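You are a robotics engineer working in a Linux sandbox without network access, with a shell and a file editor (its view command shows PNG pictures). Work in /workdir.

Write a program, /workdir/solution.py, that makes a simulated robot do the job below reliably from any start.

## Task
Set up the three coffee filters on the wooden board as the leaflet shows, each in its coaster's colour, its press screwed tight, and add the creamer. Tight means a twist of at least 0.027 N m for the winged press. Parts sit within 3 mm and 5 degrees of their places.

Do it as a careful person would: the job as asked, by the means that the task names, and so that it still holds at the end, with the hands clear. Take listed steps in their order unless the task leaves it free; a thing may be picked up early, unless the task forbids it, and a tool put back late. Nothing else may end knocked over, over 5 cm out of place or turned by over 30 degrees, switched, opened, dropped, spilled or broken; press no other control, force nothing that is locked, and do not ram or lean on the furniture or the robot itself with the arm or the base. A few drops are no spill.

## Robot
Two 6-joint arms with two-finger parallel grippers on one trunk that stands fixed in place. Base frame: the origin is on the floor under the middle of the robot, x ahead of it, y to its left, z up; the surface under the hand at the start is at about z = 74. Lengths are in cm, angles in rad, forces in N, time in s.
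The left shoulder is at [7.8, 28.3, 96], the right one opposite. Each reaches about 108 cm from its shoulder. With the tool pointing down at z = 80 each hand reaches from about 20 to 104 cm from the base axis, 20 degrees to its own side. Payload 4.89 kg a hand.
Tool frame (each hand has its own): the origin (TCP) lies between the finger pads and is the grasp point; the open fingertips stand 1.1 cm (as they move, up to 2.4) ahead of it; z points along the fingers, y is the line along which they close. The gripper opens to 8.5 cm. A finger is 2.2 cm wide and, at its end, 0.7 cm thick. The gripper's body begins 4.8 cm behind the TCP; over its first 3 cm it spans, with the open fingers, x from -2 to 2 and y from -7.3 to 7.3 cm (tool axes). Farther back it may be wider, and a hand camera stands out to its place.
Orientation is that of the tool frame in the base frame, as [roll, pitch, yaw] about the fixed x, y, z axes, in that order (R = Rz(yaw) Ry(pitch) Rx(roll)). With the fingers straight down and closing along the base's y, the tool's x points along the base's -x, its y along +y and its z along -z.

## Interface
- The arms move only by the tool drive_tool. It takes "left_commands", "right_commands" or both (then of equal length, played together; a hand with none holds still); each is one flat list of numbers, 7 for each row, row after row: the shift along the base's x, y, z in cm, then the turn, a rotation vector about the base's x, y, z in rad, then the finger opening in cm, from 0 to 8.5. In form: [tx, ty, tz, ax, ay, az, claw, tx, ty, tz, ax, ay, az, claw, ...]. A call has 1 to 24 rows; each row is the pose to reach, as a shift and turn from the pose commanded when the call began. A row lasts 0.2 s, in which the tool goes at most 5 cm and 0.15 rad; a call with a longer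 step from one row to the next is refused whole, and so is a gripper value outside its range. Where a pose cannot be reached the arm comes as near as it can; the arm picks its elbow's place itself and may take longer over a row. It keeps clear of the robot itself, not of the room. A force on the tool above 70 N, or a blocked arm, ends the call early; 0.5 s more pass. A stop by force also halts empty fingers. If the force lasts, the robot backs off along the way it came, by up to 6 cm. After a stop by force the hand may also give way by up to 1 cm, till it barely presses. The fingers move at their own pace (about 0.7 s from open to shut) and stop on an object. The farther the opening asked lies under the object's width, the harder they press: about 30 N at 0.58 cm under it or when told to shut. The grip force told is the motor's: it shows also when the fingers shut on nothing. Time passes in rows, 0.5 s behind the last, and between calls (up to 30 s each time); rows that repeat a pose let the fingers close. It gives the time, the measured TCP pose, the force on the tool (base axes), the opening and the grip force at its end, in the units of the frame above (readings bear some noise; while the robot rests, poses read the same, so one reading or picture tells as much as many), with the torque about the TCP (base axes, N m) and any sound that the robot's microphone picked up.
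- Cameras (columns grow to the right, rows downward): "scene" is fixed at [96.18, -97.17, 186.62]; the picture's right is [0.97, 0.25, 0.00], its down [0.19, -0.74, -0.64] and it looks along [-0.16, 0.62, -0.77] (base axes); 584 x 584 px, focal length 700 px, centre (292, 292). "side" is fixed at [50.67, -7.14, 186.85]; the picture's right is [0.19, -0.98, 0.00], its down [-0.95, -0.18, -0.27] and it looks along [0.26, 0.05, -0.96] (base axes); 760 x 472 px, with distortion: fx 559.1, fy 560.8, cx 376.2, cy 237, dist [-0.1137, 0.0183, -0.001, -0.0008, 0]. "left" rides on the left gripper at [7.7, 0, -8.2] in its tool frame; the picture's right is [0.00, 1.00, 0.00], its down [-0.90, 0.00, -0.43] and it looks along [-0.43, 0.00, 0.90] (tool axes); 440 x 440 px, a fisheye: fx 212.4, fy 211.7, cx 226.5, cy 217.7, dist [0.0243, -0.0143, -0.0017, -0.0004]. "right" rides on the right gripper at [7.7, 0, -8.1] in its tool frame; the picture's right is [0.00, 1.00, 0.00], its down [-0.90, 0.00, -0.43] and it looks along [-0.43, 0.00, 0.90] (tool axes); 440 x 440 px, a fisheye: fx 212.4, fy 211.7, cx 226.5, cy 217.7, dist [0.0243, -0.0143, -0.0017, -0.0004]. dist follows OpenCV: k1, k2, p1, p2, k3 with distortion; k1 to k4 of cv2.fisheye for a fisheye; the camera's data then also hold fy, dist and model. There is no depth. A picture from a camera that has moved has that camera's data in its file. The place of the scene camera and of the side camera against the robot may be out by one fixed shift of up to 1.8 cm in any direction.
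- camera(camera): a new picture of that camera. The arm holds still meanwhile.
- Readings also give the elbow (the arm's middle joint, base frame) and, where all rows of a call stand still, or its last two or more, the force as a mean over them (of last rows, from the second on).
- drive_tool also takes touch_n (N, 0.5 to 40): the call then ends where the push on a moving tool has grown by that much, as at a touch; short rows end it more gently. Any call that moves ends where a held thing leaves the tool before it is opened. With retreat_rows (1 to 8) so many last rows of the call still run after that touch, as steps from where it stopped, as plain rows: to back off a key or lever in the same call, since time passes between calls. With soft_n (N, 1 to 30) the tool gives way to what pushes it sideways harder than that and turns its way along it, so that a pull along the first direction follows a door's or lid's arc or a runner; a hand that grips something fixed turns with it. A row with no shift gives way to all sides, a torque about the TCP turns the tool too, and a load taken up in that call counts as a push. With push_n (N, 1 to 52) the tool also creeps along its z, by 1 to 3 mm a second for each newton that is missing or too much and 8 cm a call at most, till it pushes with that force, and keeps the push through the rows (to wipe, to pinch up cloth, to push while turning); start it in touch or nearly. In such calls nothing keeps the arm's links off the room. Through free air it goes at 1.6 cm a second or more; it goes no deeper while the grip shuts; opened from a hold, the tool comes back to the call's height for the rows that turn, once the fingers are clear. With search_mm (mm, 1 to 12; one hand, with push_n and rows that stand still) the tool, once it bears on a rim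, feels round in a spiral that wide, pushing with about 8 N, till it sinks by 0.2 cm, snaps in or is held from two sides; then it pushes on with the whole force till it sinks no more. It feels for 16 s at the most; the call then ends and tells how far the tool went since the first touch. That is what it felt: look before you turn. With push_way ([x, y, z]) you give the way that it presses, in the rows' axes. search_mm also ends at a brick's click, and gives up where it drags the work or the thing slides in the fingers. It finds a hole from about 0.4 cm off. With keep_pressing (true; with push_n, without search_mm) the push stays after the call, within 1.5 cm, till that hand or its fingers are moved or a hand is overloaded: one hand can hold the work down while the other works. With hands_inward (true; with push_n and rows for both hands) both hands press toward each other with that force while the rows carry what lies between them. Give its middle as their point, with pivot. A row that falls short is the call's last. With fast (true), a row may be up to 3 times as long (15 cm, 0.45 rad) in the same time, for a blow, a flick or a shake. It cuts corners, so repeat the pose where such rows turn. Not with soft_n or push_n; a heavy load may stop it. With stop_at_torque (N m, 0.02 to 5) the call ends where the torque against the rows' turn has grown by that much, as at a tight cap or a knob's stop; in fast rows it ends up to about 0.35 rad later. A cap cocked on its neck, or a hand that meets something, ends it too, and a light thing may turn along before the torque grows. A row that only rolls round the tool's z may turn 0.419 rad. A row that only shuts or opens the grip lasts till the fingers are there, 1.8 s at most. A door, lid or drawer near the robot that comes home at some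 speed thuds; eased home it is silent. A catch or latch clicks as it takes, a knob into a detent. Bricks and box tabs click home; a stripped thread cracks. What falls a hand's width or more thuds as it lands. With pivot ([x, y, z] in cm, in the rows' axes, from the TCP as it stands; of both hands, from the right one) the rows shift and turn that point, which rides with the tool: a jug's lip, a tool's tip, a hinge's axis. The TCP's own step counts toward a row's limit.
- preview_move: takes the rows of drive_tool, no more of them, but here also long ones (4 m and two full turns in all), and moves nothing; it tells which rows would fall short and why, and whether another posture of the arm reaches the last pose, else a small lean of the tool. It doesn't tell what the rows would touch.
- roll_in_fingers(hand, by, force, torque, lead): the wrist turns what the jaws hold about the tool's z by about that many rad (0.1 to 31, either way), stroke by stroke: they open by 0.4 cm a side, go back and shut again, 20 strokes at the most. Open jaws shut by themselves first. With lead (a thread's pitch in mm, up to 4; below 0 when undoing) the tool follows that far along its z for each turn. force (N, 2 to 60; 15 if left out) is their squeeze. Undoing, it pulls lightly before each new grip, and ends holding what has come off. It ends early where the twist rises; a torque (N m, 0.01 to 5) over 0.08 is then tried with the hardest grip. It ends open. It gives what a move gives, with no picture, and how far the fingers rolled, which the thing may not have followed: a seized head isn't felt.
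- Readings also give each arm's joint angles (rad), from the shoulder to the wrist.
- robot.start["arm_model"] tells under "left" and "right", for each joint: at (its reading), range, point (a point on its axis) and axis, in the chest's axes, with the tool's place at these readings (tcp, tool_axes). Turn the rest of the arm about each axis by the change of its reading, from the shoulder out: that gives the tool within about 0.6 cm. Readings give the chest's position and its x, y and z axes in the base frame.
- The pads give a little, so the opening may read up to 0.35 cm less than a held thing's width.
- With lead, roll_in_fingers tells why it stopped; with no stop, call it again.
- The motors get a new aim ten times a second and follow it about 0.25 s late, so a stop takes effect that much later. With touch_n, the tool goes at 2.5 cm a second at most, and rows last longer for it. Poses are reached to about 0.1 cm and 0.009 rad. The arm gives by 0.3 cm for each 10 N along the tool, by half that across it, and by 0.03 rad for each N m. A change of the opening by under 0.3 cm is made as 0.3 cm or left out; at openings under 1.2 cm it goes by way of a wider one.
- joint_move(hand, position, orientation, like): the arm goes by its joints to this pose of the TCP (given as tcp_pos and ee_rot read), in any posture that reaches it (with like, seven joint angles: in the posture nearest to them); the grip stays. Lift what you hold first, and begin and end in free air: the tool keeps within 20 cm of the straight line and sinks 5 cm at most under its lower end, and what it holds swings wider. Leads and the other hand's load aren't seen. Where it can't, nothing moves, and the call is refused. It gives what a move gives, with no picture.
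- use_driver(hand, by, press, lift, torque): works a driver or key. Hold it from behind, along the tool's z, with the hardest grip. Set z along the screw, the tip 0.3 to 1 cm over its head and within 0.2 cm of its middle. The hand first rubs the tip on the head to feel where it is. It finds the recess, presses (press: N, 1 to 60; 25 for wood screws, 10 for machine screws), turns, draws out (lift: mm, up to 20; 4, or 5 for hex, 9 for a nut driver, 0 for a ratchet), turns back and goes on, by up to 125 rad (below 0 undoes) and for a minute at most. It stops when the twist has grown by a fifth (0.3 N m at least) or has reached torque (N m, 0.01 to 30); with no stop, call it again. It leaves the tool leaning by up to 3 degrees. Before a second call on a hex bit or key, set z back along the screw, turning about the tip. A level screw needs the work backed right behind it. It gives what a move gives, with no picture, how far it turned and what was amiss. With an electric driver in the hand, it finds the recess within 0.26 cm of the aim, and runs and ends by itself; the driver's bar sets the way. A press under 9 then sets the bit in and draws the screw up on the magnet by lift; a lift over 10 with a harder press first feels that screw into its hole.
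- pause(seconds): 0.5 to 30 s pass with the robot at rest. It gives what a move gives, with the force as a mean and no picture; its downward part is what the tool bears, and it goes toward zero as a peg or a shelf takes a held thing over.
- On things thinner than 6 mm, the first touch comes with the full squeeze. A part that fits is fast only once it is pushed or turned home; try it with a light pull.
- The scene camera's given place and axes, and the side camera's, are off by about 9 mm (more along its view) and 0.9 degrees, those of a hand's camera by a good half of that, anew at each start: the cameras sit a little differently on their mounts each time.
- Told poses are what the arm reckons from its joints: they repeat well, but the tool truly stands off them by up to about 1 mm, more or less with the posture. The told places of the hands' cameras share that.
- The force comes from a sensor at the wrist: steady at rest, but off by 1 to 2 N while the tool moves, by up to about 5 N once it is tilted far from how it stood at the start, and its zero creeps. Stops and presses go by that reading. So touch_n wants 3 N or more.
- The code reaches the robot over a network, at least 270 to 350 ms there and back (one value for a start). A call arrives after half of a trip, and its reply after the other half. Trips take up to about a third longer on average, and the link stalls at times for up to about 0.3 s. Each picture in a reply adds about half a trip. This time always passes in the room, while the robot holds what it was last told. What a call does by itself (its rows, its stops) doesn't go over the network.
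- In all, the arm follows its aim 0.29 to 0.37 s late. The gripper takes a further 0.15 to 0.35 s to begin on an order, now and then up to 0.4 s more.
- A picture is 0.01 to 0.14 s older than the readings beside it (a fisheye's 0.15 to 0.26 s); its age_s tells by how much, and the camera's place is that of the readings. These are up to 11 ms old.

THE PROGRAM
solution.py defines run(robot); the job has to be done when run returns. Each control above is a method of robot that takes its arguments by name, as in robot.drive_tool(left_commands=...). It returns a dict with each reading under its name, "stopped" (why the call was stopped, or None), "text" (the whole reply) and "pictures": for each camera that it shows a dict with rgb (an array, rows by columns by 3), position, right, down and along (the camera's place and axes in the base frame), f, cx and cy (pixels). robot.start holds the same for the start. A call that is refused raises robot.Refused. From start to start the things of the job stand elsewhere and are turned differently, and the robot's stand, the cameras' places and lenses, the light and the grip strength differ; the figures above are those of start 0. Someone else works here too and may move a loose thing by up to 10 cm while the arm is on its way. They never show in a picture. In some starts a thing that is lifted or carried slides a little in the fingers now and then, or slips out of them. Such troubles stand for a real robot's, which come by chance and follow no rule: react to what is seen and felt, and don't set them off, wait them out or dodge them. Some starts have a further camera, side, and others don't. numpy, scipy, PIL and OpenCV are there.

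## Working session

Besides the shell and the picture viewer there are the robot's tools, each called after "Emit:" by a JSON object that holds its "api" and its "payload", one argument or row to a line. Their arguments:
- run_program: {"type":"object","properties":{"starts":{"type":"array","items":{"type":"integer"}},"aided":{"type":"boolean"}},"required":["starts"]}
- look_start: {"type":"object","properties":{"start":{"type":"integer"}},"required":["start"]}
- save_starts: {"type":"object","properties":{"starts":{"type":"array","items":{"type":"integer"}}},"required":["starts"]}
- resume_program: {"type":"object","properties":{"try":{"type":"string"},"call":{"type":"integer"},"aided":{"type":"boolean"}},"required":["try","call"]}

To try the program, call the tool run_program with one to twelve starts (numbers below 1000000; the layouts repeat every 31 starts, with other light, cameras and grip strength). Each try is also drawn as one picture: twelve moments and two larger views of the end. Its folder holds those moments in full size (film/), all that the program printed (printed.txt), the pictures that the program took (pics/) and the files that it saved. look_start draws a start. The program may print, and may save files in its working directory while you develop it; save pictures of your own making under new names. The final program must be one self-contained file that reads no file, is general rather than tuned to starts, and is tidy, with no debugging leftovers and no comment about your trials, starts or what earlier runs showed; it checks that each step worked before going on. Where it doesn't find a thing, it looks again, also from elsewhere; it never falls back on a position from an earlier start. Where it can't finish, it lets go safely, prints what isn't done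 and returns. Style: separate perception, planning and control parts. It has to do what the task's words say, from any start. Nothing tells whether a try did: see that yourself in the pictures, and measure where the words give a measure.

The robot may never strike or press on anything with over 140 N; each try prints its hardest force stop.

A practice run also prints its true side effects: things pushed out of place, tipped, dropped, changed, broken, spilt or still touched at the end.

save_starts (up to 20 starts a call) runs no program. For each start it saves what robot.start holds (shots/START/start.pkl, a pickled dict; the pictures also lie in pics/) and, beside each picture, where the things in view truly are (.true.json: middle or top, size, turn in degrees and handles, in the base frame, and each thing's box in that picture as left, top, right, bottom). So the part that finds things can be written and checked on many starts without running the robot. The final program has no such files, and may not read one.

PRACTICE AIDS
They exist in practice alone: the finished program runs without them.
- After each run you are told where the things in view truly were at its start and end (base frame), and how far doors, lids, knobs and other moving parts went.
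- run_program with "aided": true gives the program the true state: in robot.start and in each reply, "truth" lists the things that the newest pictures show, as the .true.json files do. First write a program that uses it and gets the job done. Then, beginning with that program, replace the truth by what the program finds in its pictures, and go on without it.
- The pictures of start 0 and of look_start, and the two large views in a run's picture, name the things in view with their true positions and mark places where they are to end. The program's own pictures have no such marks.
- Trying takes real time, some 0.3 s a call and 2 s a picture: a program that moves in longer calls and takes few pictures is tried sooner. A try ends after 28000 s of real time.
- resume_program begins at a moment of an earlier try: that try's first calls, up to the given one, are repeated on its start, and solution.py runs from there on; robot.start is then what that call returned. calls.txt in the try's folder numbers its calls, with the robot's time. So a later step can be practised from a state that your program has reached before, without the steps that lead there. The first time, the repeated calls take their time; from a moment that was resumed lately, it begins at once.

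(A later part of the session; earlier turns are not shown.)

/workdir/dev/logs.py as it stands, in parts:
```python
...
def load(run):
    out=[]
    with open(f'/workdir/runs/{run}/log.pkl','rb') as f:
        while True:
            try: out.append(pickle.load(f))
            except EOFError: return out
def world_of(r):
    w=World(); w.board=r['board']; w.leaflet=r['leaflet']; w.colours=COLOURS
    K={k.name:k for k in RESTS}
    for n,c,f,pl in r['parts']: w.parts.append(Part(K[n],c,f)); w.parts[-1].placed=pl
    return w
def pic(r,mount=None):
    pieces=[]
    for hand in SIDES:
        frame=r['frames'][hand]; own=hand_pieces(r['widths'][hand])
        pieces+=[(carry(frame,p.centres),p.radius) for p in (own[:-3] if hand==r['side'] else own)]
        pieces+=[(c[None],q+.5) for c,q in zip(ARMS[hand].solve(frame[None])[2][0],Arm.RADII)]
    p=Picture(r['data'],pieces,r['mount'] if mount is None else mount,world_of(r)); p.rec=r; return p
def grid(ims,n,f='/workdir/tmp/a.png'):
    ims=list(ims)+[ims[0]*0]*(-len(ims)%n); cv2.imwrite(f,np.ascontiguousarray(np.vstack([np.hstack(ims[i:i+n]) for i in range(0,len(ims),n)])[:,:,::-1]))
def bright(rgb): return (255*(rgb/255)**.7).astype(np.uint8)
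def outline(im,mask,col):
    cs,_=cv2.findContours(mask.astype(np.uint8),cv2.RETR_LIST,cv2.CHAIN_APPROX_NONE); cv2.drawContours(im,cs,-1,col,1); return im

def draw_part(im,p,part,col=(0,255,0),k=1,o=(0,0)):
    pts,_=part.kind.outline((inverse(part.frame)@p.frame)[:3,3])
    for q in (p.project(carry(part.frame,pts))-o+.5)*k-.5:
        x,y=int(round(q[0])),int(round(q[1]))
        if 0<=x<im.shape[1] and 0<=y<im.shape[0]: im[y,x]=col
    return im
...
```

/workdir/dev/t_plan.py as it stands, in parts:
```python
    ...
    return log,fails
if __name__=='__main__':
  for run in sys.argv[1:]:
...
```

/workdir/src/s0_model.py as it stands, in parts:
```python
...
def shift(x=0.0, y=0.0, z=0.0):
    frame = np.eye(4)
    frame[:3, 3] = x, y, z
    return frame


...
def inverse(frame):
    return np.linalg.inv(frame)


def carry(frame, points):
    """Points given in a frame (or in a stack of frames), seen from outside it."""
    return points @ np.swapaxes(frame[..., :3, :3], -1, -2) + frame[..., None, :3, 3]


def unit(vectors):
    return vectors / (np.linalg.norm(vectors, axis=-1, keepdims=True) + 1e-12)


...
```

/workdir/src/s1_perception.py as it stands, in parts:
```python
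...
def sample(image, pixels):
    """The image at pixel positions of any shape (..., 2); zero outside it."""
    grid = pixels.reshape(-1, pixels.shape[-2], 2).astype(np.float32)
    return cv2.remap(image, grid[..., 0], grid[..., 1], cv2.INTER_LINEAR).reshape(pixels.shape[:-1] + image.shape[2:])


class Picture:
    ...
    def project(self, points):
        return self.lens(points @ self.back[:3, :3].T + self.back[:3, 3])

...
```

```bash
cd /workdir && ls -la --time-style=full-iso runs/014_start*/ | grep -E "trace|solution"; n=$(grep -n "PRINT done: the cup of the blue" runs/014_start1/trace.txt | cut -d: -f1); sed -n "$n,+24p" runs/014_start1/trace.txt | cut -c1-200; n=$(grep -n "PRINT done: the cup of the blue" runs/014_start2/trace.txt | cut -d: -f1); sed -n "$n,+125p" runs/014_start2/trace.txt | cut -c1-190
```

```text
-rw-r--r--  1 agent agent     92092 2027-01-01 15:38:46.247624147 +0000 solution.py
-rw-r--r--  1 agent agent    267735 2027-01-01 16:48:48.716004314 +0000 trace.txt
-rw-r--r--  1 agent agent     92092 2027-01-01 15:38:50.819967745 +0000 solution.py
-rw-r--r--  1 agent agent    202051 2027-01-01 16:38:25.411912722 +0000 trace.txt
-rw-r--r--  1 agent agent     92092 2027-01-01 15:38:50.440665587 +0000 solution.py
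-rw-r--r--  1 agent agent     97134 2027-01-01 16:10:58.538896344 +0000 trace.txt
-rw-r--r--  1 agent agent     92092 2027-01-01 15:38:51.057555457 +0000 solution.py
-rw-r--r--  1 agent agent    206174 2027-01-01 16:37:09.702085195 +0000 trace.txt
[ 220   468.3] PRINT done: the cup of the blue filter
[ 221   473.8] R 16  [ 79.9  -44.52  83.52] [-2. 38.  0.] w 6.44 6.44 0.0 F [ 0.5  1.5 -0.1] Tz -0.17   follow<go<pick<fetch
[ 222   473.8] LOOK 69 right pick<fetch<set_up<do
[ 222   473.8]    TRUTH regrip press true-believed [-0.11  0.07 -0.03] true [85.6, -44.7, 75.6] tilt 102 / 101.5 yaw 176.0 / -4
[ 223   476.3] R 1  [ 79.9  -44.5   83.53] [-2. 38.  0.] w 2.6 2.64 0.0 F [ 0.4  1.6 -0.4] Tz -0.17   open_to<pick<fetch<set_up
[ 224   478.1] R 4  [ 80.61 -44.45  81.54] [-4. 38.  0.] w 2.6 2.64 0.0 F [0.3 1.2 0. ] Tz -0.13   follow<shift_to<pick<fetch
[ 225   481.2] R 11 {'touch_n': 4.0} [ 82.14 -44.59  76.9 ] [-4. 38.  0.] w 2.6 2.64 0.1 F [ 0.5  1.4 -0.1] Tz -0.15   feel_to<pick<fetch<set_up
[ 226   481.2] LOOK 70 right pick<fetch<set_up<do
[ 226   481.2]    TRUTH regrip press true-believed [-0.11  0.07 -0.03] true [85.6, -44.7, 75.6] tilt 102 / 101.5 yaw 176.0 / -4
[ 227   484.0] R 6  [ 79.93 -44.48  83.47] [-4. 38.  0.] w 2.6 2.64 0.0 F [ 0.3  1.4 -0.5] Tz -0.17   follow<shift_to<pick<fetch
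[ 227   484.0] PRINT the press is not where it was
[ 228   488.6] R 17  [ 88.94 -22.24  98.58] [-60. -10.   0.] w 2.6 2.64 0.0 F [-0.4  1.   0.3] Tz 0.01   follow<go<look_at<survey
[ 229   490.8] R 1  [ 88.94 -22.22  98.59] [-60. -10.   0.] w 8.5 8.52 0.1 F [-0.6  1.   0.2] Tz 0.0   open_to<look_at<survey<search
[ 230   490.8] LOOK 71 right look_at<survey<search<fetch
[ 231   494.8] R 12  [ 93.21 -50.31  98.55] [-120.  -10.   -0.] w 8.5 8.52 0.0 F [-0.6  1.8  0. ] Tz -0.04   follow<go<look_at<survey
[ 232   494.8] LOOK 72 right look_at<survey<search<fetch
[ 233   498.5] R 10  [ 66.13 -53.74  98.58] [-75. -10.  -0.] w 8.5 8.52 0.0 F [-0.5  1.3  0.5] Tz 0.01   follow<go<look_at<survey
[ 234   498.5] LOOK 73 right look_at<survey<search<fetch
[ 235   502.1] R 10  [ 62.01 -26.74  98.52] [-75. -10.   0.] w 8.5 8.52 0.0 F [-0.7  1.2  0.7] Tz 0.0   follow<go<look_at<survey
[ 236   502.1] LOOK 74 right look_at<survey<search<fetch
[ 237   508.0] R 15  [ 79.81 -44.55  83.46] [-3. 37.  0.] w 8.5 8.52 0.2 F [-0.2  1.8 -0.1] Tz -0.19   follow<go<pick<fetch
[ 238   508.0] LOOK 75 right pick<fetch<set_up<do
[ 238   508.0]    TRUTH regrip press true-believed [ 0.01  0.08 -0.03] true [85.6, -44.7, 75.6] tilt 102 / 101.5 yaw 176.0 / -3
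[ 239   510.7] R 1  [ 79.81 -44.53  83.48] [-3. 37.  0.] w 2.6 2.56 0.1 F [-0.2  1.6 -0.1] Tz -0.18   open_to<pick<fetch<set_up
[ 240   512.5] R 4  [ 80.54 -44.45  81.61] [-3. 37. -0.] w 2.6 2.56 0.0 F [0.5 1.3 0.1] Tz -0.16   follow<shift_to<pick<fetch
[ 220   458.0] PRINT done: the cup of the blue filter
[ 221   463.7] R 12  [ 65.57 -41.38  83.12] [  1. -47.   0.] w 6.48 6.44 0.0 F [ 4.3 -1.2  2.4] Tz -0.09   follow<go<pick<fetch
[ 222   463.7] LOOK 69 right pick<fetch<set_up<do
[ 222   463.7]    TRUTH regrip press true-believed [-0.11  0.04 -0.03] true [58.8, -41.3, 75.6] tilt 102 / 101.5 yaw 1.0 / -180
[ 223   466.1] R 1  [ 65.59 -41.36  83.12] [  2. -48.   1.] w 2.6 2.56 0.0 F [ 4.6 -1.6  2.1] Tz -0.13   open_to<pick<fetch<set_up
[ 224   467.9] R 4  [ 64.68 -41.26  81.3 ] [ -0. -48.  -0.] w 2.6 2.56 0.0 F [ 4.5 -1.9  2.1] Tz -0.14   follow<shift_to<pick<fetch
[ 225   471.2] R 12 {'touch_n': 4.0} [ 62.67 -41.32  76.77] [  0. -47.  -0.] w 2.6 2.56 0.0 F [ 4.7 -2.5  2.2] Tz -0.2   feel_to<pick<fetch<set_up
[ 226   471.2] LOOK 70 right pick<fetch<set_up<do
[ 226   471.2]    TRUTH regrip press true-believed [-0.12  0.02 -0.03] true [58.8, -41.3, 75.6] tilt 102 / 101.5 yaw 1.0 / -180
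[ 227   473.7] R 1  [ 62.68 -41.31  76.79] [  0. -47.  -0.] w 0.0 0.59 41.8 F [ 4.3 -2.6  2.2] Tz -0.21   open_to<close_on<pick<fetch
[ 228   475.8] R 6  [ 62.68 -41.34  79.78] [  0. -47.  -0.] w 0.0 0.59 42.0 F [ 4.3 -2.1  1.4] Tz -0.2   follow<shift_to<pick<fetch
[ 229   480.8] R 18  [ 69.02 -15.71  95.78] [ 8.  4. -0.] w 0.0 0.59 41.2 F [ 0.6 -0.6  0. ] Tz 0.0   follow<go<bring<set_up
[ 230   485.3] R 18  [75.38 10.   97.79] [15. 54. -0.] w 0.0 0.59 41.4 F [-3.2  3.  -2.2] Tz -0.47   follow<go<bring<set_up
[ 231   485.3] LOOK 71 right bring<set_up<do<run
[ 231   485.3]    LOAD moved [ 0.01 -0.03  0.08] [0.  0.3 0. ]
[ 231   485.3]    TRUTH load press true-believed [-0.17  0.04  0.03] true [77.1, 10.5, 94.3] tilt 1 / 0.6 yaw -165.0 / 15
[ 231   485.3]    STACK red cup {} [0.06 0.06 0.  ] support 0.76
[ 231   485.3]    TRUTH stack red cup true-believed [-0.15 -0.01 -0.  ] true [73.0, 10.4, 86.3] tilt 0 / 0.0 yaw -90.0 / -90
[ 232   488.6] R 8  [71.22  9.93 96.37] [15. 55. -0.] w 0.0 0.59 40.7 F [-3.3  2.9 -2.6] Tz -0.48   follow<go<bring<set_up
[ 233   488.6] LOOK 72 right bring<set_up<do<run
[ 233   488.6]    LOAD moved [-0.03  0.    0.08] [ 0.   0.3 -0. ]
[ 233   488.6]    TRUTH load press true-believed [-0.25 -0.03 -0.05] true [73.0, 10.4, 92.8] tilt 0 / 0.2 yaw -165.0 / 15
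[ 234   491.1] R 4  [71.11  9.98 95.73] [15. 55. -1.] w 0.0 0.59 40.9 F [-2.8  2.7 -2.8] Tz -0.43   follow<shift_to<bring<set_up
[ 235   496.2] R 19 {'touch_n': 3.0} [71.13  9.85 91.18] [14. 55.  0.] w 0.0 0.59 41.2 F [-2.9  3.  -1.4] Tz -0.46 stopped in row 19 (right hand)  feel_to<bring<set_up<do
[ 236   497.8] R 1  [71.13  9.85 91.18] [14. 55.  0.] w 1.99 2.0 0.1 F [-2.9  3.  -2.4] Tz -0.46   open_to<release<set_up<do
[ 237   500.2] R 7  [68.47  9.14 96.46] [14. 55.  0.] w 1.99 2.0 0.2 F [-2.4  3.4 -3.4] Tz -0.52   follow<shift_to<release<set_up
[ 238   500.2] LOOK 73 right set_up<do<run<run
[ 238   500.2] PRINT done: the press of the red filter
[ 239   505.1] R 16  [70.77  9.76 97.11] [105.  28.  -0.] w 1.99 2.0 0.1 F [ 0.6 -1.8  0.9] Tz 0.01   follow<go<tighten<do
[ 240   509.8] R 19  [73.19 10.4  94.65] [195.  -0.   0.] w 1.99 2.0 0.1 F [ 0.9 -0.3  0.6] Tz 0.01   follow<go<tighten<do
[ 241   511.6] R 1  [73.19 10.4  94.67] [195.  -0.   0.] w 1.8 1.67 0.1 F [ 1.  -0.5  0.6] Tz 0.02   open_to<tighten<do<run
[ 242   511.6] LOOK 74 right tighten<do<run<run
[ 242   511.6]    STACK red cup {} [-0.04 -0.13  0.03] support 0.67
[ 242   511.6]    TRUTH stack red cup true-believed [-0.21  0.01 -0.03] true [72.9, 10.3, 86.3] tilt 0 / 0.0 yaw -90.0 / -90
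[ 242   511.6] PRINT PRESS [ 0.01  0.01 -0.04] 0.3 0 0.53
[ 243   514.0] R 4  [73.14 10.33 93.75] [195.  -0.   0.] w 1.8 1.67 0.1 F [ 0.5 -0.4  0.7] Tz 0.02   follow<shift_to<tighten<do
[ 244   516.8] R 9 {'touch_n': 4.0} [73.11 10.26 91.68] [195.  -0.   0.] w 1.8 1.67 0.2 F [ 0.5 -0.5  0.9] Tz 0.01   feel_to<tighten<do<run
[ 245   518.5] R 1  [73.11 10.26 91.68] [195.  -0.   0.] w 0.0 0.59 41.6 F [ 0.4 -0.3  0.7] Tz 0.02   open_to<close_on<tighten<do
[ 246   521.3] R 9 {'push_n': 5} [73.05 10.3  91.63] [25. -0. -0.] w 0.0 0.59 40.9 F [ 0.1 -0.7  4.3] Tz 0.02   spin<screw<tighten<do
[ 247   523.9] R 8 {'push_n': 5} [73.1  10.29 91.58] [-140.   -0.   -0.] w 0.0 0.59 40.9 F [ 0.  -0.9  4.1] Tz 0.01   spin<screw<tighten<do
[ 248   525.5] R 1  [73.1  10.31 91.33] [-140.   -0.   -0.] w 1.8 1.8 0.1 F [ 0.3 -0.7  0.8] Tz 0.02   open_to<screw<tighten<do
[ 249   529.3] R 14  [73.06 10.31 91.32] [40.  0.  0.] w 1.8 1.8 0.1 F [ 0.9 -0.5  0.8] Tz 0.01   spin<screw<tighten<do
[ 250   531.0] R 1  [73.07 10.31 91.33] [40.  0.  0.] w 0.0 0.59 41.7 F [ 0.3 -0.4  0.6] Tz 0.02   open_to<close_on<screw<tighten
[ 251   533.9] R 9 {'push_n': 5} [73.13 10.31 91.28] [-130.   -0.   -0.] w 0.0 0.59 41.3 F [ 0.  -0.9  4.6] Tz 0.0   spin<screw<tighten<do
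[ 252   535.6] R 1  [73.03 10.29 91.  ] [-130.   -0.   -1.] w 1.8 1.8 0.2 F [ 0.8 -0.9  0.7] Tz 0.0   open_to<screw<tighten<do
[ 253   539.4] R 14  [73.05 10.28 91.  ] [50.  0.  1.] w 1.8 1.8 0.1 F [ 0.6 -0.7  0.6] Tz 0.01   spin<screw<tighten<do
[ 254   541.2] R 1  [73.06 10.28 91.02] [50.  0.  1.] w 0.0 0.59 41.4 F [ 0.7 -0.7  0.8] Tz 0.01   open_to<close_on<screw<tighten
[ 255   544.0] R 9 {'push_n': 5} [73.08 10.3  90.95] [-120.   -0.   -0.] w 0.0 0.59 40.6 F [0.8 0.3 4.2] Tz 0.01   spin<screw<tighten<do
[ 256   545.5] R 1  [73.06 10.29 90.73] [-120.   -0.   -0.] w 1.8 1.8 0.1 F [ 0.4 -0.4  0.1] Tz 0.01   open_to<screw<tighten<do
[ 257   549.4] R 14  [73.09 10.29 90.9 ] [60. -0. -0.] w 1.8 1.8 0.3 F [ 0.7 -1.   4.9] Tz 0.02   spin<screw<tighten<do
[ 258   551.1] R 1  [73.1  10.3  90.87] [60. -0.  0.] w 0.0 0.59 41.6 F [ 0.8 -0.6  4.6] Tz 0.0   open_to<close_on<screw<tighten
[ 259   552.7] R 3 {'push_n': 5} [73.08 10.31 90.86] [15. -0. -0.] w 0.0 0.59 41.7 F [ 0.2 -0.8  4.7] Tz 0.01   spin<screw<tighten<do
[ 260   552.7] LOOK 75 right knobs<tighten<do<run
[ 261   555.3] R 5 {'push_n': 20} [73.12 10.32 90.79] [-75.  -0.   0.] w 0.0 0.59 41.5 F [-0.4 -0.1 18.4] Tz 0.01   spin<screw<tighten<do
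[ 262   555.3] LOOK 76 right knobs<tighten<do<run
[ 262   555.3] PRINT SCREW 4 0.01 [73.12 10.32 90.79] [-0.4 -0.1 18.4]
[ 263   558.1] R 1  [73.12 10.31 90.83] [-75.  -0.   0.] w 1.8 1.8 0.1 F [ 0.4 -0.2  0.3] Tz 0.0   open_to<screw<tighten<do
[ 264   561.9] R 14  [73.07 10.25 89.87] [105.   0.  -1.] w 1.8 1.76 0.1 F [ 0.3 -0.1  2.9] Tz 0.03   spin<screw<tighten<do
[ 265   563.8] R 1  [73.07 10.24 89.75] [105.   0.  -0.] w 0.0 1.01 42.9 F [ 0.2 -0.5  0.8] Tz 0.02   open_to<close_on<screw<tighten
[ 266   565.9] R 5 {'push_n': 20} [73.03 10.33 89.68] [15.  1.  0.] w 0.0 1.01 43.0 F [-2.4 -1.8 18.3] Tz 0.03   spin<screw<tighten<do
[ 267   565.9] LOOK 77 right knobs<tighten<do<run
[ 267   565.9] PRINT SCREW 18 0.03 [73.03 10.33 89.68] [-2.4 -1.8 18.3]
[ 268   568.4] R 5 {'push_n': 20} [73.03 10.37 89.64] [-75.  -1.   1.] w 0.0 1.01 42.0 F [-0.2  0.6 19.5] Tz 0.01   spin<screw<tighten<do
[ 269   568.4] LOOK 78 right knobs<tighten<do<run
[ 269   568.4] PRINT SCREW 0 0.01 [73.03 10.37 89.64] [-0.2  0.6 19.5]
[ 270   571.0] R 1  [73.06 10.33 89.59] [-75.  -1.   1.] w 1.8 1.76 0.0 F [ 0.5 -0.3 -0.3] Tz 0.01   open_to<screw<tighten<do
[ 271   574.7] R 14  [73.05 10.3  88.81] [105.   1.  -2.] w 1.8 1.8 0.1 F [0.  0.1 5.5] Tz 0.03   spin<screw<tighten<do
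[ 272   576.8] R 1  [73.08 10.31 88.65] [105.   1.  -2.] w 0.0 1.12 42.6 F [-0.1 -0.4  3.5] Tz 0.02   open_to<close_on<screw<tighten
[ 273   582.8] R 1  [73.08 10.31 88.63] [105.   1.  -2.] w 3.12 2.0 0.2 F [ 0.4 -0.4  2.6] Tz 0.02   open_to<close_on<screw<tighten
[ 273   582.8] PRINT trouble with screwing the red filter's press tight: the fingers shut to 1.1 cm, not to 0.6 cm
[ 274   588.1] R 20  [73.06 10.28 94.64] [195.  -0.   0.] w 3.12 2.03 0.1 F [ 0.3 -0.6 -0.5] Tz 0.01   follow<go<tighten<do
[ 275   590.3] R 1  [73.06 10.29 94.65] [195.  -0.   0.] w 1.8 1.84 0.1 F [ 0.1 -0.7  0.2] Tz 0.0   open_to<tighten<do<run
[ 276   590.3] LOOK 79 right tighten<do<run<run
[ 276   590.3]    STACK red cup {} [ 0.19  0.14 -0.  ] support 0.5
[ 276   590.3]    TRUTH stack red cup true-believed [-0.2   0.07  0.  ] true [73.1, 10.5, 86.3] tilt 0 / 0.0 yaw -35.0 / 62
[ 276   590.3] PRINT PRESS [ 0.03  0.01 -0.27] 0.1 -13 0.53
[ 277   593.2] R 6  [73.33 10.39 93.62] [182.  -0.   0.] w 1.8 1.84 0.1 F [ 0.4 -0.4  0.5] Tz 0.01   follow<shift_to<tighten<do
[ 278   595.8] R 8 {'touch_n': 4.0} [73.33 10.4  91.75] [182.  -0.   0.] w 1.8 1.84 0.1 F [ 0.2 -0.5  0.6] Tz 0.02   feel_to<tighten<do<run
[ 279   597.5] R 1  [73.32 10.39 91.75] [182.  -0.  -0.] w 0.0 0.59 41.6 F [ 0.4 -0.4  0.5] Tz 0.03   open_to<close_on<tighten<do
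[ 280   600.2] R 9 {'push_n': 5} [73.17 10.43 91.71] [12.  0.  0.] w 0.0 0.59 41.2 F [-1.4 -0.5  4.6] Tz 0.06   spin<screw<tighten<do
[ 281   602.2] R 1  [73.16 10.43 91.72] [12.  0.  0.] w 1.8 1.8 0.0 F [ 0.7 -0.4  0.4] Tz 0.02   open_to<screw<tighten<do
[ 282   606.0] R 14  [73.28 10.47 91.52] [192.  -0.  -0.] w 1.8 1.8 0.0 F [ 0.3 -0.6  1. ] Tz 0.01   spin<screw<tighten<do
[ 283   607.5] R 1  [73.28 10.48 91.53] [192.  -0.  -1.] w 0.0 0.59 41.3 F [ 0.5 -0.5  0.7] Tz 0.01   open_to<close_on<screw<tighten
[ 284   610.2] R 9 {'push_n': 5} [73.31 10.38 91.49] [22.  0.  1.] w 0.0 0.59 41.4 F [ 1.2 -0.2  4. ] Tz 0.04   spin<screw<tighten<do
[ 285   612.9] R 8 {'push_n': 5} [73.28 10.43 91.5 ] [-140.   -0.   -0.] w 0.0 0.59 41.4 F [ 1.2 -0.8  3.7] Tz 0.03   spin<screw<tighten<do
[ 286   614.6] R 1  [73.29 10.43 91.3 ] [-140.   -0.   -0.] w 1.8 1.8 0.0 F [ 0.7 -0.5  0.5] Tz 0.01   open_to<screw<tighten<do
[ 287   618.4] R 14  [73.31 10.48 91.29] [40.  0.  0.] w 1.8 1.8 0.1 F [ 0.8 -0.5  0.4] Tz 0.03   spin<screw<tighten<do
[ 288   620.1] R 1  [73.32 10.47 91.3 ] [40.  0.  0.] w 0.0 0.59 41.0 F [ 0.9 -0.6  0.7] Tz 0.03   open_to<close_on<screw<tighten
[ 289   622.9] R 9 {'push_n': 5} [73.34 10.44 91.3 ] [-130.   -0.   -0.] w 0.0 0.59 41.6 F [ 1.  -0.7  3.3] Tz 0.03   spin<screw<tighten<do
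[ 290   624.4] R 1  [73.29 10.46 91.08] [-130.   -0.   -0.] w 1.8 1.8 0.0 F [0.6 0.  0.6] Tz 0.02   open_to<screw<tighten<do
[ 291   628.2] R 14  [73.27 10.43 91.03] [50.  0. -0.] w 1.8 1.8 0.1 F [ 0.7 -0.3  0.3] Tz 0.02   spin<screw<tighten<do
[ 292   629.9] R 1  [73.29 10.43 91.06] [50.  0.  0.] w 0.0 0.59 40.9 F [ 0.9 -0.6  1. ] Tz 0.02   open_to<close_on<screw<tighten
[ 293   631.5] R 3 {'push_n': 5} [73.3  10.46 91.06] [ 2. -0.  0.] w 0.0 0.59 41.6 F [ 0.2 -0.3  3.8] Tz 0.03   spin<screw<tighten<do
[ 294   631.5] LOOK 80 right knobs<tighten<do<run
[ 295   634.0] R 5 {'push_n': 20} [73.26 10.55 91.05] [-88.  -0.   0.] w 0.0 0.59 41.5 F [-1.1 -0.7 19.9] Tz 0.12   spin<screw<tighten<do
[ 296   634.0] LOOK 81 right knobs<tighten<do<run
[ 296   634.0] PRINT SCREW 90 0.12 [73.26 10.55 91.05] [-1.1 -0.7 19.9]
[ 297   636.5] R 1  [73.29 10.5  91.03] [-88.  -0.   0.] w 1.8 1.8 0.1 F [ 0.7 -0.8  0.1] Tz 0.01   open_to<screw<tighten<do
[ 298   640.3] R 14  [73.26 10.44 90.  ] [92.  0. -0.] w 1.8 1.76 0.1 F [ 0.7 -0.5  2.9] Tz 0.03   spin<screw<tighten<do
[ 299   642.0] R 1  [73.25 10.43 89.98] [92.  0. -0.] w 0.0 0.95 42.6 F [ 0.5 -0.7  1. ] Tz 0.02   open_to<close_on<screw<tighten
[ 300   644.0] R 5 {'push_n': 20} [73.28 10.48 89.9 ] [2. 1. 0.] w 0.0 0.95 42.9 F [-1.7  0.  18.9] Tz 0.11   spin<screw<tighten<do
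[ 301   644.0] LOOK 82 right knobs<tighten<do<run
[ 301   644.0] PRINT SCREW 92 0.11 [73.28 10.48 89.9 ] [-1.7  0.  18.9]
[ 302   646.9] R 1  [73.24 10.5  89.94] [2. 1. 0.] w 1.8 1.76 0.1 F [ 0.3 -0.3  0.2] Tz 0.02   open_to<screw<tighten<do
[ 303   650.6] R 14  [73.3  10.44 88.98] [182.  -1.  -0.] w 1.8 1.73 0.0 F [0.9 0.1 3.8] Tz 0.05   spin<screw<tighten<do
[ 304   652.4] R 1  [73.31 10.46 88.8 ] [182.  -1.  -0.] w 0.0 1.12 42.4 F [ 0.4 -0.1  0.4] Tz 0.02   open_to<close_on<screw<tighten
[ 305   658.3] R 1  [73.29 10.46 88.85] [182.  -1.  -0.] w 3.12 2.48 0.0 F [ 0.9 -0.5  2.6] Tz 0.03   open_to<close_on<screw<tighten
[ 305   658.3] PRINT trouble with screwing the red filter's press tight: the fingers shut to 1.1 cm, not to 0.6 cm
[ 306   661.5] R 9  [73.23 10.37 94.63] [195.  -0.   0.] w 3.12 2.32 0.0 F [ 0.9 -0.4 -0.1] Tz 0.02   follow<go<tighten<do
[ 307   664.2] R 1  [73.23 10.37 94.62] [195.  -0.   0.] w 1.8 1.93 0.1 F [ 0.6 -0.4  0.1] Tz 0.03   open_to<tighten<do<run
[ 308   664.2] LOOK 83 right tighten<do<run<run
[ 308   664.2]    STACK red cup {} [0.04 0.1  0.01] support 0.61
[ 308   664.2]    TRUTH stack red cup true-believed [-0.24  0.08 -0.01] true [73.1, 10.6, 86.3] tilt 0 / 0.0 yaw -96.0 / 76
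[ 308   664.2] PRINT PRESS [ 0.06  0.03 -0.26] 0.4 -1 0.47
[ 309   666.7] R 4  [73.42 10.54 93.72] [194.  -0.   0.] w 1.8 1.93 0.1 F [ 0.4 -0.8  0.4] Tz 0.02   follow<shift_to<tighten<do
[ 310   669.5] R 9 {'touch_n': 4.0} [73.31 10.51 91.65] [194.   0.  -0.] w 1.8 1.93 0.0 F [ 0.7 -0.6  0.7] Tz 0.03   feel_to<tighten<do<run
[ 311   671.1] R 1  [73.31 10.51 91.65] [194.   0.  -0.] w 0.0 0.59 41.4 F [ 0.7 -0.6  0.5] Tz 0.02   open_to<close_on<tighten<do
[ 312   673.8] R 9 {'push_n': 5} [73.36 10.56 91.66] [24. -0.  0.] w 0.0 0.59 41.3 F [ 0.4 -0.1  5.5] Tz 0.05   spin<screw<tighten<do
[ 313   676.7] R 8 {'push_n': 5} [73.33 10.52 91.66] [-140.   -0.   -0.] w 0.0 0.59 41.7 F [ 1.1 -1.   3.4] Tz 0.04   spin<screw<tighten<do
[ 314   678.3] R 1  [73.31 10.51 91.43] [-140.   -1.   -0.] w 1.8 1.8 0.1 F [ 1.  -0.5  0.1] Tz 0.01   open_to<screw<tighten<do
[ 315   682.0] R 14  [73.35 10.55 91.4 ] [40.  0.  0.] w 1.8 1.8 0.1 F [ 0.1 -0.4  0.3] Tz 0.03   spin<screw<tighten<do
[ 316   683.5] R 1  [73.35 10.55 91.41] [40.  0.  0.] w 0.0 0.59 41.1 F [ 0.2 -0.1  0.4] Tz 0.03   open_to<close_on<screw<tighten
[ 317   686.3] R 9 {'push_n': 5} [73.3  10.5  91.42] [-130.   -0.    0.] w 0.0 0.59 41.5 F [-1.4 -1.5  5.6] Tz 0.07   spin<screw<tighten<do
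[ 318   688.2] R 1  [73.28 10.5  91.42] [-130.   -0.    0.] w 1.8 1.8 0.1 F [ 0.3 -0.3  0.1] Tz 0.02   open_to<screw<tighten<do
[ 319   692.0] R 14  [73.32 10.55 91.15] [50.  0. -0.] w 1.8 1.8 0.0 F [ 0.7 -0.2  0.6] Tz 0.02   spin<screw<tighten<do
[ 320   693.7] R 1  [73.33 10.54 91.14] [50.  0. -0.] w 0.0 0.59 40.9 F [ 0.5 -0.7  0.3] Tz 0.02   open_to<close_on<screw<tighten
```

```bash
cd /workdir && cat > dev/v.py <<'EOF'
from logs import *
import os
def show(run,idx,kind=None,size=440,full=True):
    L=load(run); ims=[]
    for i in idx:
        r=L[i]; p=pic(r); w=world_of(r); im=bright(p.rgb).copy()
        outline(im,p.clear,(255,0,255))
        for q in w.parts:
            if np.linalg.norm(q.middle-p.eye)<28: draw_part(im,p,q)
        cv2.putText(im,f'{i} {r["where"][:30]}',(4,14),0,.45,(255,255,0),1)
        ims.append(im)
    return ims
if __name__=='__main__':
    ims=[]
    for a in sys.argv[1:]:
        run,idx=a.split(':'); ims+=show(run,[int(i) for i in idx.split(',')])
    if os.path.exists('/workdir/tmp/a.png'): os.remove('/workdir/tmp/a.png')
    grid(ims,min(3,len(ims)))
EOF
cd dev && OMP_NUM_THREADS=1 python3 v.py 014_start1:69,70 014_start2:70,71,72,74
```

```text
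(no output)
```

View /workdir/tmp/a.png

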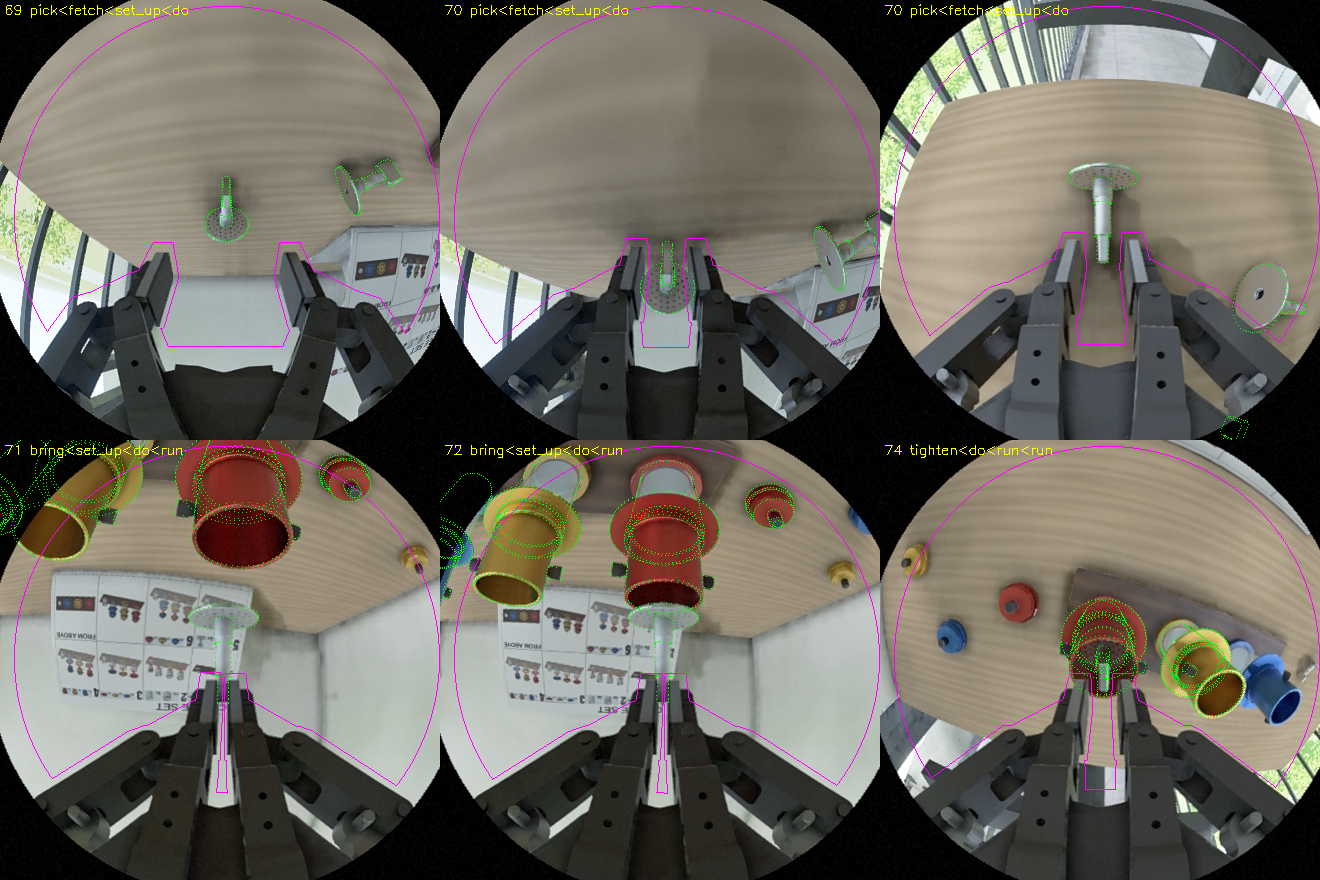

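```bash
cd /workdir && n=$(grep -n "slipped out" runs/014_start3/trace.txt | head -1 | cut -d: -f1); sed -n "$((n-14)),+40p" runs/014_start3/trace.txt | cut -c1-200; echo; n=$(grep -n "slipped out" runs/014_start4/trace.txt | head -1 | cut -d: -f1); sed -n "$((n-14)),+30p" runs/014_start4/trace.txt | cut -c1-200; for s in 1 2 3 4; do grep "LOAD moved" runs/014_start$s/trace.txt | awk -F'[][]' '{split($4,a," "); m=sqrt(a[1]^2+a[2]^2+a[3]^2); if (m>0.2) print}' ; done
```

```text
[ 166   348.1]    TRUTH stack blue drip plate true-believed [ 0.08 -0.06 -0.01] true [73.0, -20.6, 83.6] tilt 0 / 0.5 yaw -48.0 / -45
[ 166   348.1] PRINT CHECK blue drip plate [-0.05 -0.08  0.13] 0.5 0.75
[ 166   348.1] PRINT done: the drip plate of the blue filter
[ 167   352.8] R 12  [ 92.62 -24.57  86.12] [34. -0.  0.] w 7.15 7.2 0.0 F [-0.3 -0.3  0.4] Tz 0.01   follow<go<pick<fetch
[ 168   352.8] LOOK 54 right pick<fetch<set_up<do
[ 168   352.8]    TRUTH regrip red cup true-believed [ 0.08 -0.09 -0.05] true [92.7, -24.8, 76.7] tilt 0 / 0.0 yaw 65.0 / 64
[ 169   354.7] R 1  [ 92.65 -24.56  86.09] [34. -0.  0.] w 7.07 7.2 0.0 F [-0.1 -0.2  0. ] Tz 0.01   open_to<pick<fetch<set_up
[ 170   356.4] R 4  [ 92.67 -24.79  84.18] [34. -0.  0.] w 7.07 7.2 0.0 F [-0.1 -0.3  0.4] Tz 0.03   follow<shift_to<pick<fetch
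[ 171   359.8] R 12 {'touch_n': 4.0} [ 92.61 -24.7   79.11] [34. -0.  0.] w 7.07 7.2 0.0 F [ 0.6 -0.3  0.4] Tz 0.02   feel_to<pick<fetch<set_up
[ 172   359.8] LOOK 55 right pick<fetch<set_up<do
[ 172   359.8]    TRUTH regrip red cup true-believed [ 0.04 -0.12 -0.05] true [92.7, -24.8, 76.7] tilt 0 / 0.0 yaw 65.0 / 64
[ 173   362.7] R 1  [ 92.6  -24.69  79.1 ] [34. -0. -0.] w 4.27 5.05 21.3 F [-0.1 -0.7  0.4] Tz 0.02   open_to<close_on<pick<fetch
[ 174   364.9] R 6  [ 92.58 -24.64  82.14] [34. -0. -0.] w 4.27 5.05 22.0 F [ 0.5 -0.1 -0.5] Tz 0.0   follow<shift_to<pick<fetch
[ 175   367.3] R 19  [ 84.92 -12.39  87.14] [56. -0. -0.] w 4.27 4.28 0.1 F [-0.2 -0.5 -0.3] Tz 0.0 stopped in row 7 (right hand):  follow<go<bring<set_up
[ 175   367.3] PRINT trouble with the cup of the red filter: it slipped out of the fingers
[ 176   369.9] R 8  [84.92 -8.41 96.56] [ 90. -10.  -0.] w 4.27 4.28 0.2 F [-0.6 -0.2  0. ] Tz 0.03   follow<go<look_at<search
[ 177   372.2] R 1  [84.92 -8.43 96.55] [ 90. -10.  -0.] w 8.5 8.53 0.1 F [-0.7 -0.4  0. ] Tz 0.03   open_to<look_at<search<recover
[ 178   372.2] LOOK 56 right look_at<search<recover<do
[ 179   375.5] R 8  [ 84.94 -20.32  95.52] [90. 20.  0.] w 8.5 8.53 0.0 F [ 1.5 -0.9  0.5] Tz 0.07   follow<go<look_at<search
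[ 180   375.5] LOOK 57 right look_at<search<recover<do
[ 181   378.8] R 8  [ 86.95 -20.16  98.55] [ 90. -10.  -0.] w 8.5 8.53 0.1 F [-1.  -0.2  0.2] Tz 0.04   follow<go<look_at<survey
[ 182   378.8] LOOK 58 right look_at<survey<search<recover
[ 183   382.4] R 10  [ 94.1  -48.28  98.51] [105. -10.   0.] w 8.5 8.53 0.1 F [-0.4  0.4  0.1] Tz 0.02   follow<go<look_at<survey
[ 184   382.4] LOOK 59 right look_at<survey<search<recover
[ 185   386.0] R 10  [ 66.95 -51.7   98.56] [ 60. -10.  -0.] w 8.5 8.53 0.1 F [-0.5  0.   0.2] Tz 0.02   follow<go<look_at<survey
[ 186   386.0] LOOK 60 right look_at<survey<search<recover
[ 187   389.6] R 10  [ 64.64 -26.94  98.58] [ 15. -10.  -0.] w 8.5 8.53 0.0 F [-0.1 -0.3  0.5] Tz 0.01   follow<go<look_at<survey
[ 188   389.6] LOOK 61 right look_at<survey<search<recover
[ 189   394.5] R 13  [ 75.41 -14.09  92.39] [-57. -12.   0.] w 8.5 8.53 0.0 F [ 0.7 -1.   0.4] Tz 0.01   follow<go<pick<fetch
[ 190   398.0] R 13  [86.07 -1.17 86.28] [-130.  -15.   -0.] w 8.5 8.53 0.1 F [ 0.9 -1.4  0.5] Tz 0.05   follow<go<pick<fetch
[ 191   398.0] LOOK 62 right pick<fetch<set_up<do
[ 191   398.0]    TRUTH regrip red cup true-believed [-0.44 -0.43 -0.15] true [86.8, -0.2, 76.6] tilt 90 / 0.0 yaw 13.0 / -144
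[ 192   400.2] R 1  [86.07 -1.18 86.31] [-130.  -15.   -0.] w 7.07 7.12 0.0 F [ 1.  -1.2  0.8] Tz 0.05   open_to<pick<fetch<set_up
[ 193   402.0] R 4  [86.66 -0.4  84.24] [-130.  -15.   -0.] w 7.07 7.12 0.1 F [ 0.8 -0.7  1. ] Tz 0.05   follow<shift_to<pick<fetch
[ 194   405.4] R 12 {'touch_n': 4.0} [87.11  0.08 79.38] [-130.  -15.   -0.] w 7.07 7.12 0.2 F [ 1.  -0.4  0.8] Tz 0.03   feel_to<pick<fetch<set_up
[ 195   405.4] LOOK 63 right pick<fetch<set_up<do
[ 195   405.4]    TRUTH regrip red cup true-believed [-0.62 -0.53 -0.25] true [86.6, -0.3, 76.5] tilt 90 / 0.0 yaw 13.0 / 4
[ 196   408.3] R 6  [86.51 -0.66 86.29] [-130.  -15.   -0.] w 7.07 7.12 0.1 F [ 1.2 -0.6  0. ] Tz 0.04   follow<shift_to<pick<fetch
[ 196   408.3] PRINT the red cup has moved
[ 197   414.0] R 20  [ 68.41 -18.03  98.  ] [ -5. -15.   0.] w 7.07 7.12 0.1 F [ 0.4 -0.9  0.1] Tz -0.02   follow<go<pick<fetch
[ 198   417.7] R 14  [77.33 -8.73 93.61] [ 74. -15.   0.] w 7.07 7.12 0.0 F [-1.2 -0.1  0.2] Tz 0.07   follow<go<pick<fetch

[ 243   522.6] R 9 {'push_n': 5} [73.23  0.63 91.62] [-6. -0. -0.] w 0.0 0.6 34.2 F [-1.8  0.6  4. ] Tz 0.01   spin<screw<tighten<do
[ 244   524.6] R 1  [73.23  0.63 91.62] [-7. -0. -0.] w 1.8 1.8 0.0 F [ 0.   0.2 -0.2] Tz 0.0   open_to<screw<tighten<do
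[ 245   528.4] R 14  [73.21  0.61 91.33] [174.   1.   0.] w 1.8 1.8 0.0 F [-0.1  0.2  0.1] Tz 0.01   spin<screw<tighten<do
[ 246   530.0] R 1  [73.22  0.61 91.34] [174.   1.   0.] w 0.0 0.6 34.9 F [-0.1  0.3  0.1] Tz 0.01   open_to<close_on<screw<tighten
[ 247   532.9] R 9 {'push_n': 5} [73.29  0.62 91.31] [ 4. -0. -0.] w 0.0 0.6 34.2 F [0.3 0.2 4.3] Tz 0.01   spin<screw<tighten<do
[ 248   534.9] R 1  [73.29  0.61 91.33] [ 3. -1. -0.] w 1.8 1.8 0.2 F [-0.3  0.2 -0.3] Tz -0.01   open_to<screw<tighten<do
[ 249   538.7] R 14  [73.2   0.6  90.99] [184.   0.   0.] w 1.8 1.8 0.0 F [ 0.2  0.2 -0.3] Tz 0.0   spin<screw<tighten<do
[ 250   540.5] R 1  [73.2  0.6 91. ] [184.   0.   0.] w 0.0 0.6 33.9 F [0.1 0.2 0. ] Tz 0.0   open_to<close_on<screw<tighten
[ 251   543.4] R 9 {'push_n': 5} [73.2   0.65 90.94] [14. -0.  0.] w 0.0 0.6 33.8 F [-1.1  0.3  3.3] Tz 0.0   spin<screw<tighten<do
[ 252   546.1] R 8 {'push_n': 5} [73.24  0.66 90.87] [-145.   -0.   -0.] w 0.0 0.6 34.9 F [-0.4  0.   5. ] Tz 0.0   spin<screw<tighten<do
[ 253   548.1] R 1  [73.26  0.67 90.9 ] [-146.   -0.    0.] w 1.8 1.8 0.0 F [-0.2  0.4 -0.2] Tz -0.02   open_to<screw<tighten<do
[ 254   552.6] R 14  [73.29  0.7  92.38] [35.  1. -0.] w 1.8 1.6 6.6 F [-2.4  0.1 32.8] Tz 0.0   spin<screw<tighten<do
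[ 255   558.7] R 1  [73.28  0.74 92.43] [35.  1. -0.] w 0.0 0.8 8.7 F [-2.1  0.5 32.9] Tz -0.01   open_to<close_on<screw<tighten
[ 256   560.9] R 3 {'push_n': 5} [73.19  0.58 92.46] [-16.   0.   0.] w 0.0 0.0 25.8 F [-0.3 -0.7  7.3] Tz -0.01   spin<screw<tighten<do
[ 256   560.9] PRINT trouble with screwing the red filter's press tight: it slipped out of the fingers
[ 257   562.9] R 20  [73.19  0.59 96.91] [-16.   0.   0.] w 0.0 0.0 19.3 F [-0.3  0.2 -0.3] Tz -0.02 stopped in row 3 (right hand):  follow<go<tighten<do
[ 257   562.9] PRINT trouble with screwing the red filter's press tight: stopped in row 3 (right hand): the held thing left the tool; the commanded pose is now the measured one
[ 258   567.3] R 16  [73.21  0.58 95.76] [74. -0.  0.] w 0.0 0.0 19.7 F [ 0.2  0.3 -0.1] Tz 0.0   follow<go<tighten<do
[ 259   571.5] R 16  [73.2   0.59 94.72] [165.   0.  -0.] w 0.0 0.0 20.5 F [-0.1  0.4  0.1] Tz -0.01   follow<go<tighten<do
[ 260   573.2] R 1  [73.2   0.59 94.72] [165.  -0.  -0.] w 1.8 1.8 0.1 F [0.  0.3 0.1] Tz -0.01   open_to<tighten<do<run
[ 261   573.2] LOOK 75 right tighten<do<run<run
[ 261   573.2]    STACK red cup {} [0.14 0.07 0.04] support 0.52
[ 261   573.2]    TRUTH stack red cup true-believed [-0.15  0.05 -0.04] true [73.2, 0.7, 86.3] tilt 0 / 0.0 yaw 104.0 / -105
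[ 261   573.2] PRINT PRESS [ 0.04  0.01 -0.12] 0.3 -45 0.48
[ 262   577.6] R 13  [73.4   0.62 93.74] [120.   0.  -0.] w 1.8 1.8 0.0 F [-0.2  0.1 -0.1] Tz -0.01   follow<shift_to<tighten<do
[ 263   580.4] R 9 {'touch_n': 4.0} [73.32  0.71 91.62] [120.  -0.   0.] w 1.8 1.8 0.1 F [0.  0.2 0.3] Tz -0.01   feel_to<tighten<do<run
[ 264   582.2] R 1  [73.31  0.72 91.62] [120.  -0.   0.] w 0.0 0.6 34.5 F [-0.1  0.3  0.2] Tz -0.01   open_to<close_on<tighten<do
[ 265   585.0] R 9 {'push_n': 5} [73.29  0.69 91.59] [-50.  -0.  -0.] w 0.0 0.6 34.5 F [-0.2  0.5  3.4] Tz 0.0   spin<screw<tighten<do
[ 266   586.7] R 1  [73.28  0.72 91.38] [-50.  -0.  -0.] w 1.8 1.8 0.1 F [-0.1  0.1 -0.2] Tz 0.0   open_to<screw<tighten<do
[ 267   590.5] R 14  [73.29  0.72 91.37] [130.  -0.   0.] w 1.8 1.8 0.1 F [ 0.1  0.3 -0.1] Tz 0.0   spin<screw<tighten<do
[ 268   592.5] R 1  [73.3   0.71 91.38] [130.  -0.   0.] w 0.0 0.6 34.4 F [-0.1  0.2  0.1] Tz -0.01   open_to<close_on<screw<tighten
[  88   190.3]    LOAD moved [ 0.47  0.05 -0.24] [ 0.   7.4 -0. ]
[ 106   230.8]    LOAD moved [ 0.14  0.1  -0.12] [-0.   0.4  0. ]
[ 434   899.4]    LOAD moved [0.03 0.01 0.26] [ 0.  -1.3  0. ]
[ 107   232.5]    LOAD moved [ 0.16  0.18 -0.16] [-0.1  0.6  0. ]
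[ 159   339.2]    LOAD moved [ 0.11  0.16 -0.09] [-0.1 -0.1  0. ]
```

```bash
cd /workdir && sed -n 195,215p runs/014_start3/calls.txt | cut -c1-330; grep -il "thud\|sound\|crack" runs/014_start*/calls.txt; grep -i "thud\|sound\|crack\|click" runs/014_start*/calls.txt | cut -c1-300 | head
```

```text
195 405.9 s camera
196 408.3 s drive_tool
197 414.0 s drive_tool
198 417.7 s drive_tool
199 422.1 s drive_tool
200 422.4 s camera
201 424.5 s drive_tool
202 427.8 s drive_tool
203 428.2 s camera
204 430.6 s drive_tool
205 436.6 s drive_tool
206 440.8 s drive_tool
207 441.2 s camera
208 444.5 s drive_tool
209 446.3 s drive_tool
210 446.6 s camera
211 450.8 s drive_tool
212 451.1 s camera
213 454.4 s drive_tool
214 454.7 s camera
215 458.0 s drive_tool
```

```bash
cd /workdir/dev && cat > leaf.py <<'EOF'
from logs import *
best=[]
for run in ('014_start1','014_start2','014_start4'):
    L=load(run)[19:80]
    for r in L:
        told=shift(*r['data']['position']); told[:3,:3]=np.column_stack([r['data'][k] for k in('right','down','along')])
        c=(r['leaflet']@np.array([7.4,0,13.9,1]))[:3]; l=(inverse(told)@np.append(c,1))[:3]
        n=r['leaflet'][:3,:3]@np.array([-.866,0,.5])
        if unit(l)[2]>.85: best.append((unit(told[:3,3]-c)@n/np.linalg.norm(l)**2,run,r))
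best.sort(key=lambda b:-b[0]); ims=[]
for _,run,r in best[:2]:
    p=pic(r); ys,us=np.meshgrid(np.linspace(21,-21,900),np.linspace(29.7,0,636))
    P=carry(r['leaflet'],np.dstack([us*.5,ys,1+us*.866])); ims.append(bright(sample(p.rgb,p.project(P))))
grid(ims,1)
EOF
rm -f ../tmp/a.png; OMP_NUM_THREADS=1 python3 leaf.py; ls ../tmp/*.png | head -30
```

```text
../tmp/a.png
../tmp/scatter.png
../tmp/scene_0.png
../tmp/scene_12.png
../tmp/scene_18.png
../tmp/scene_24.png
../tmp/scene_30.png
../tmp/scene_6.png
```

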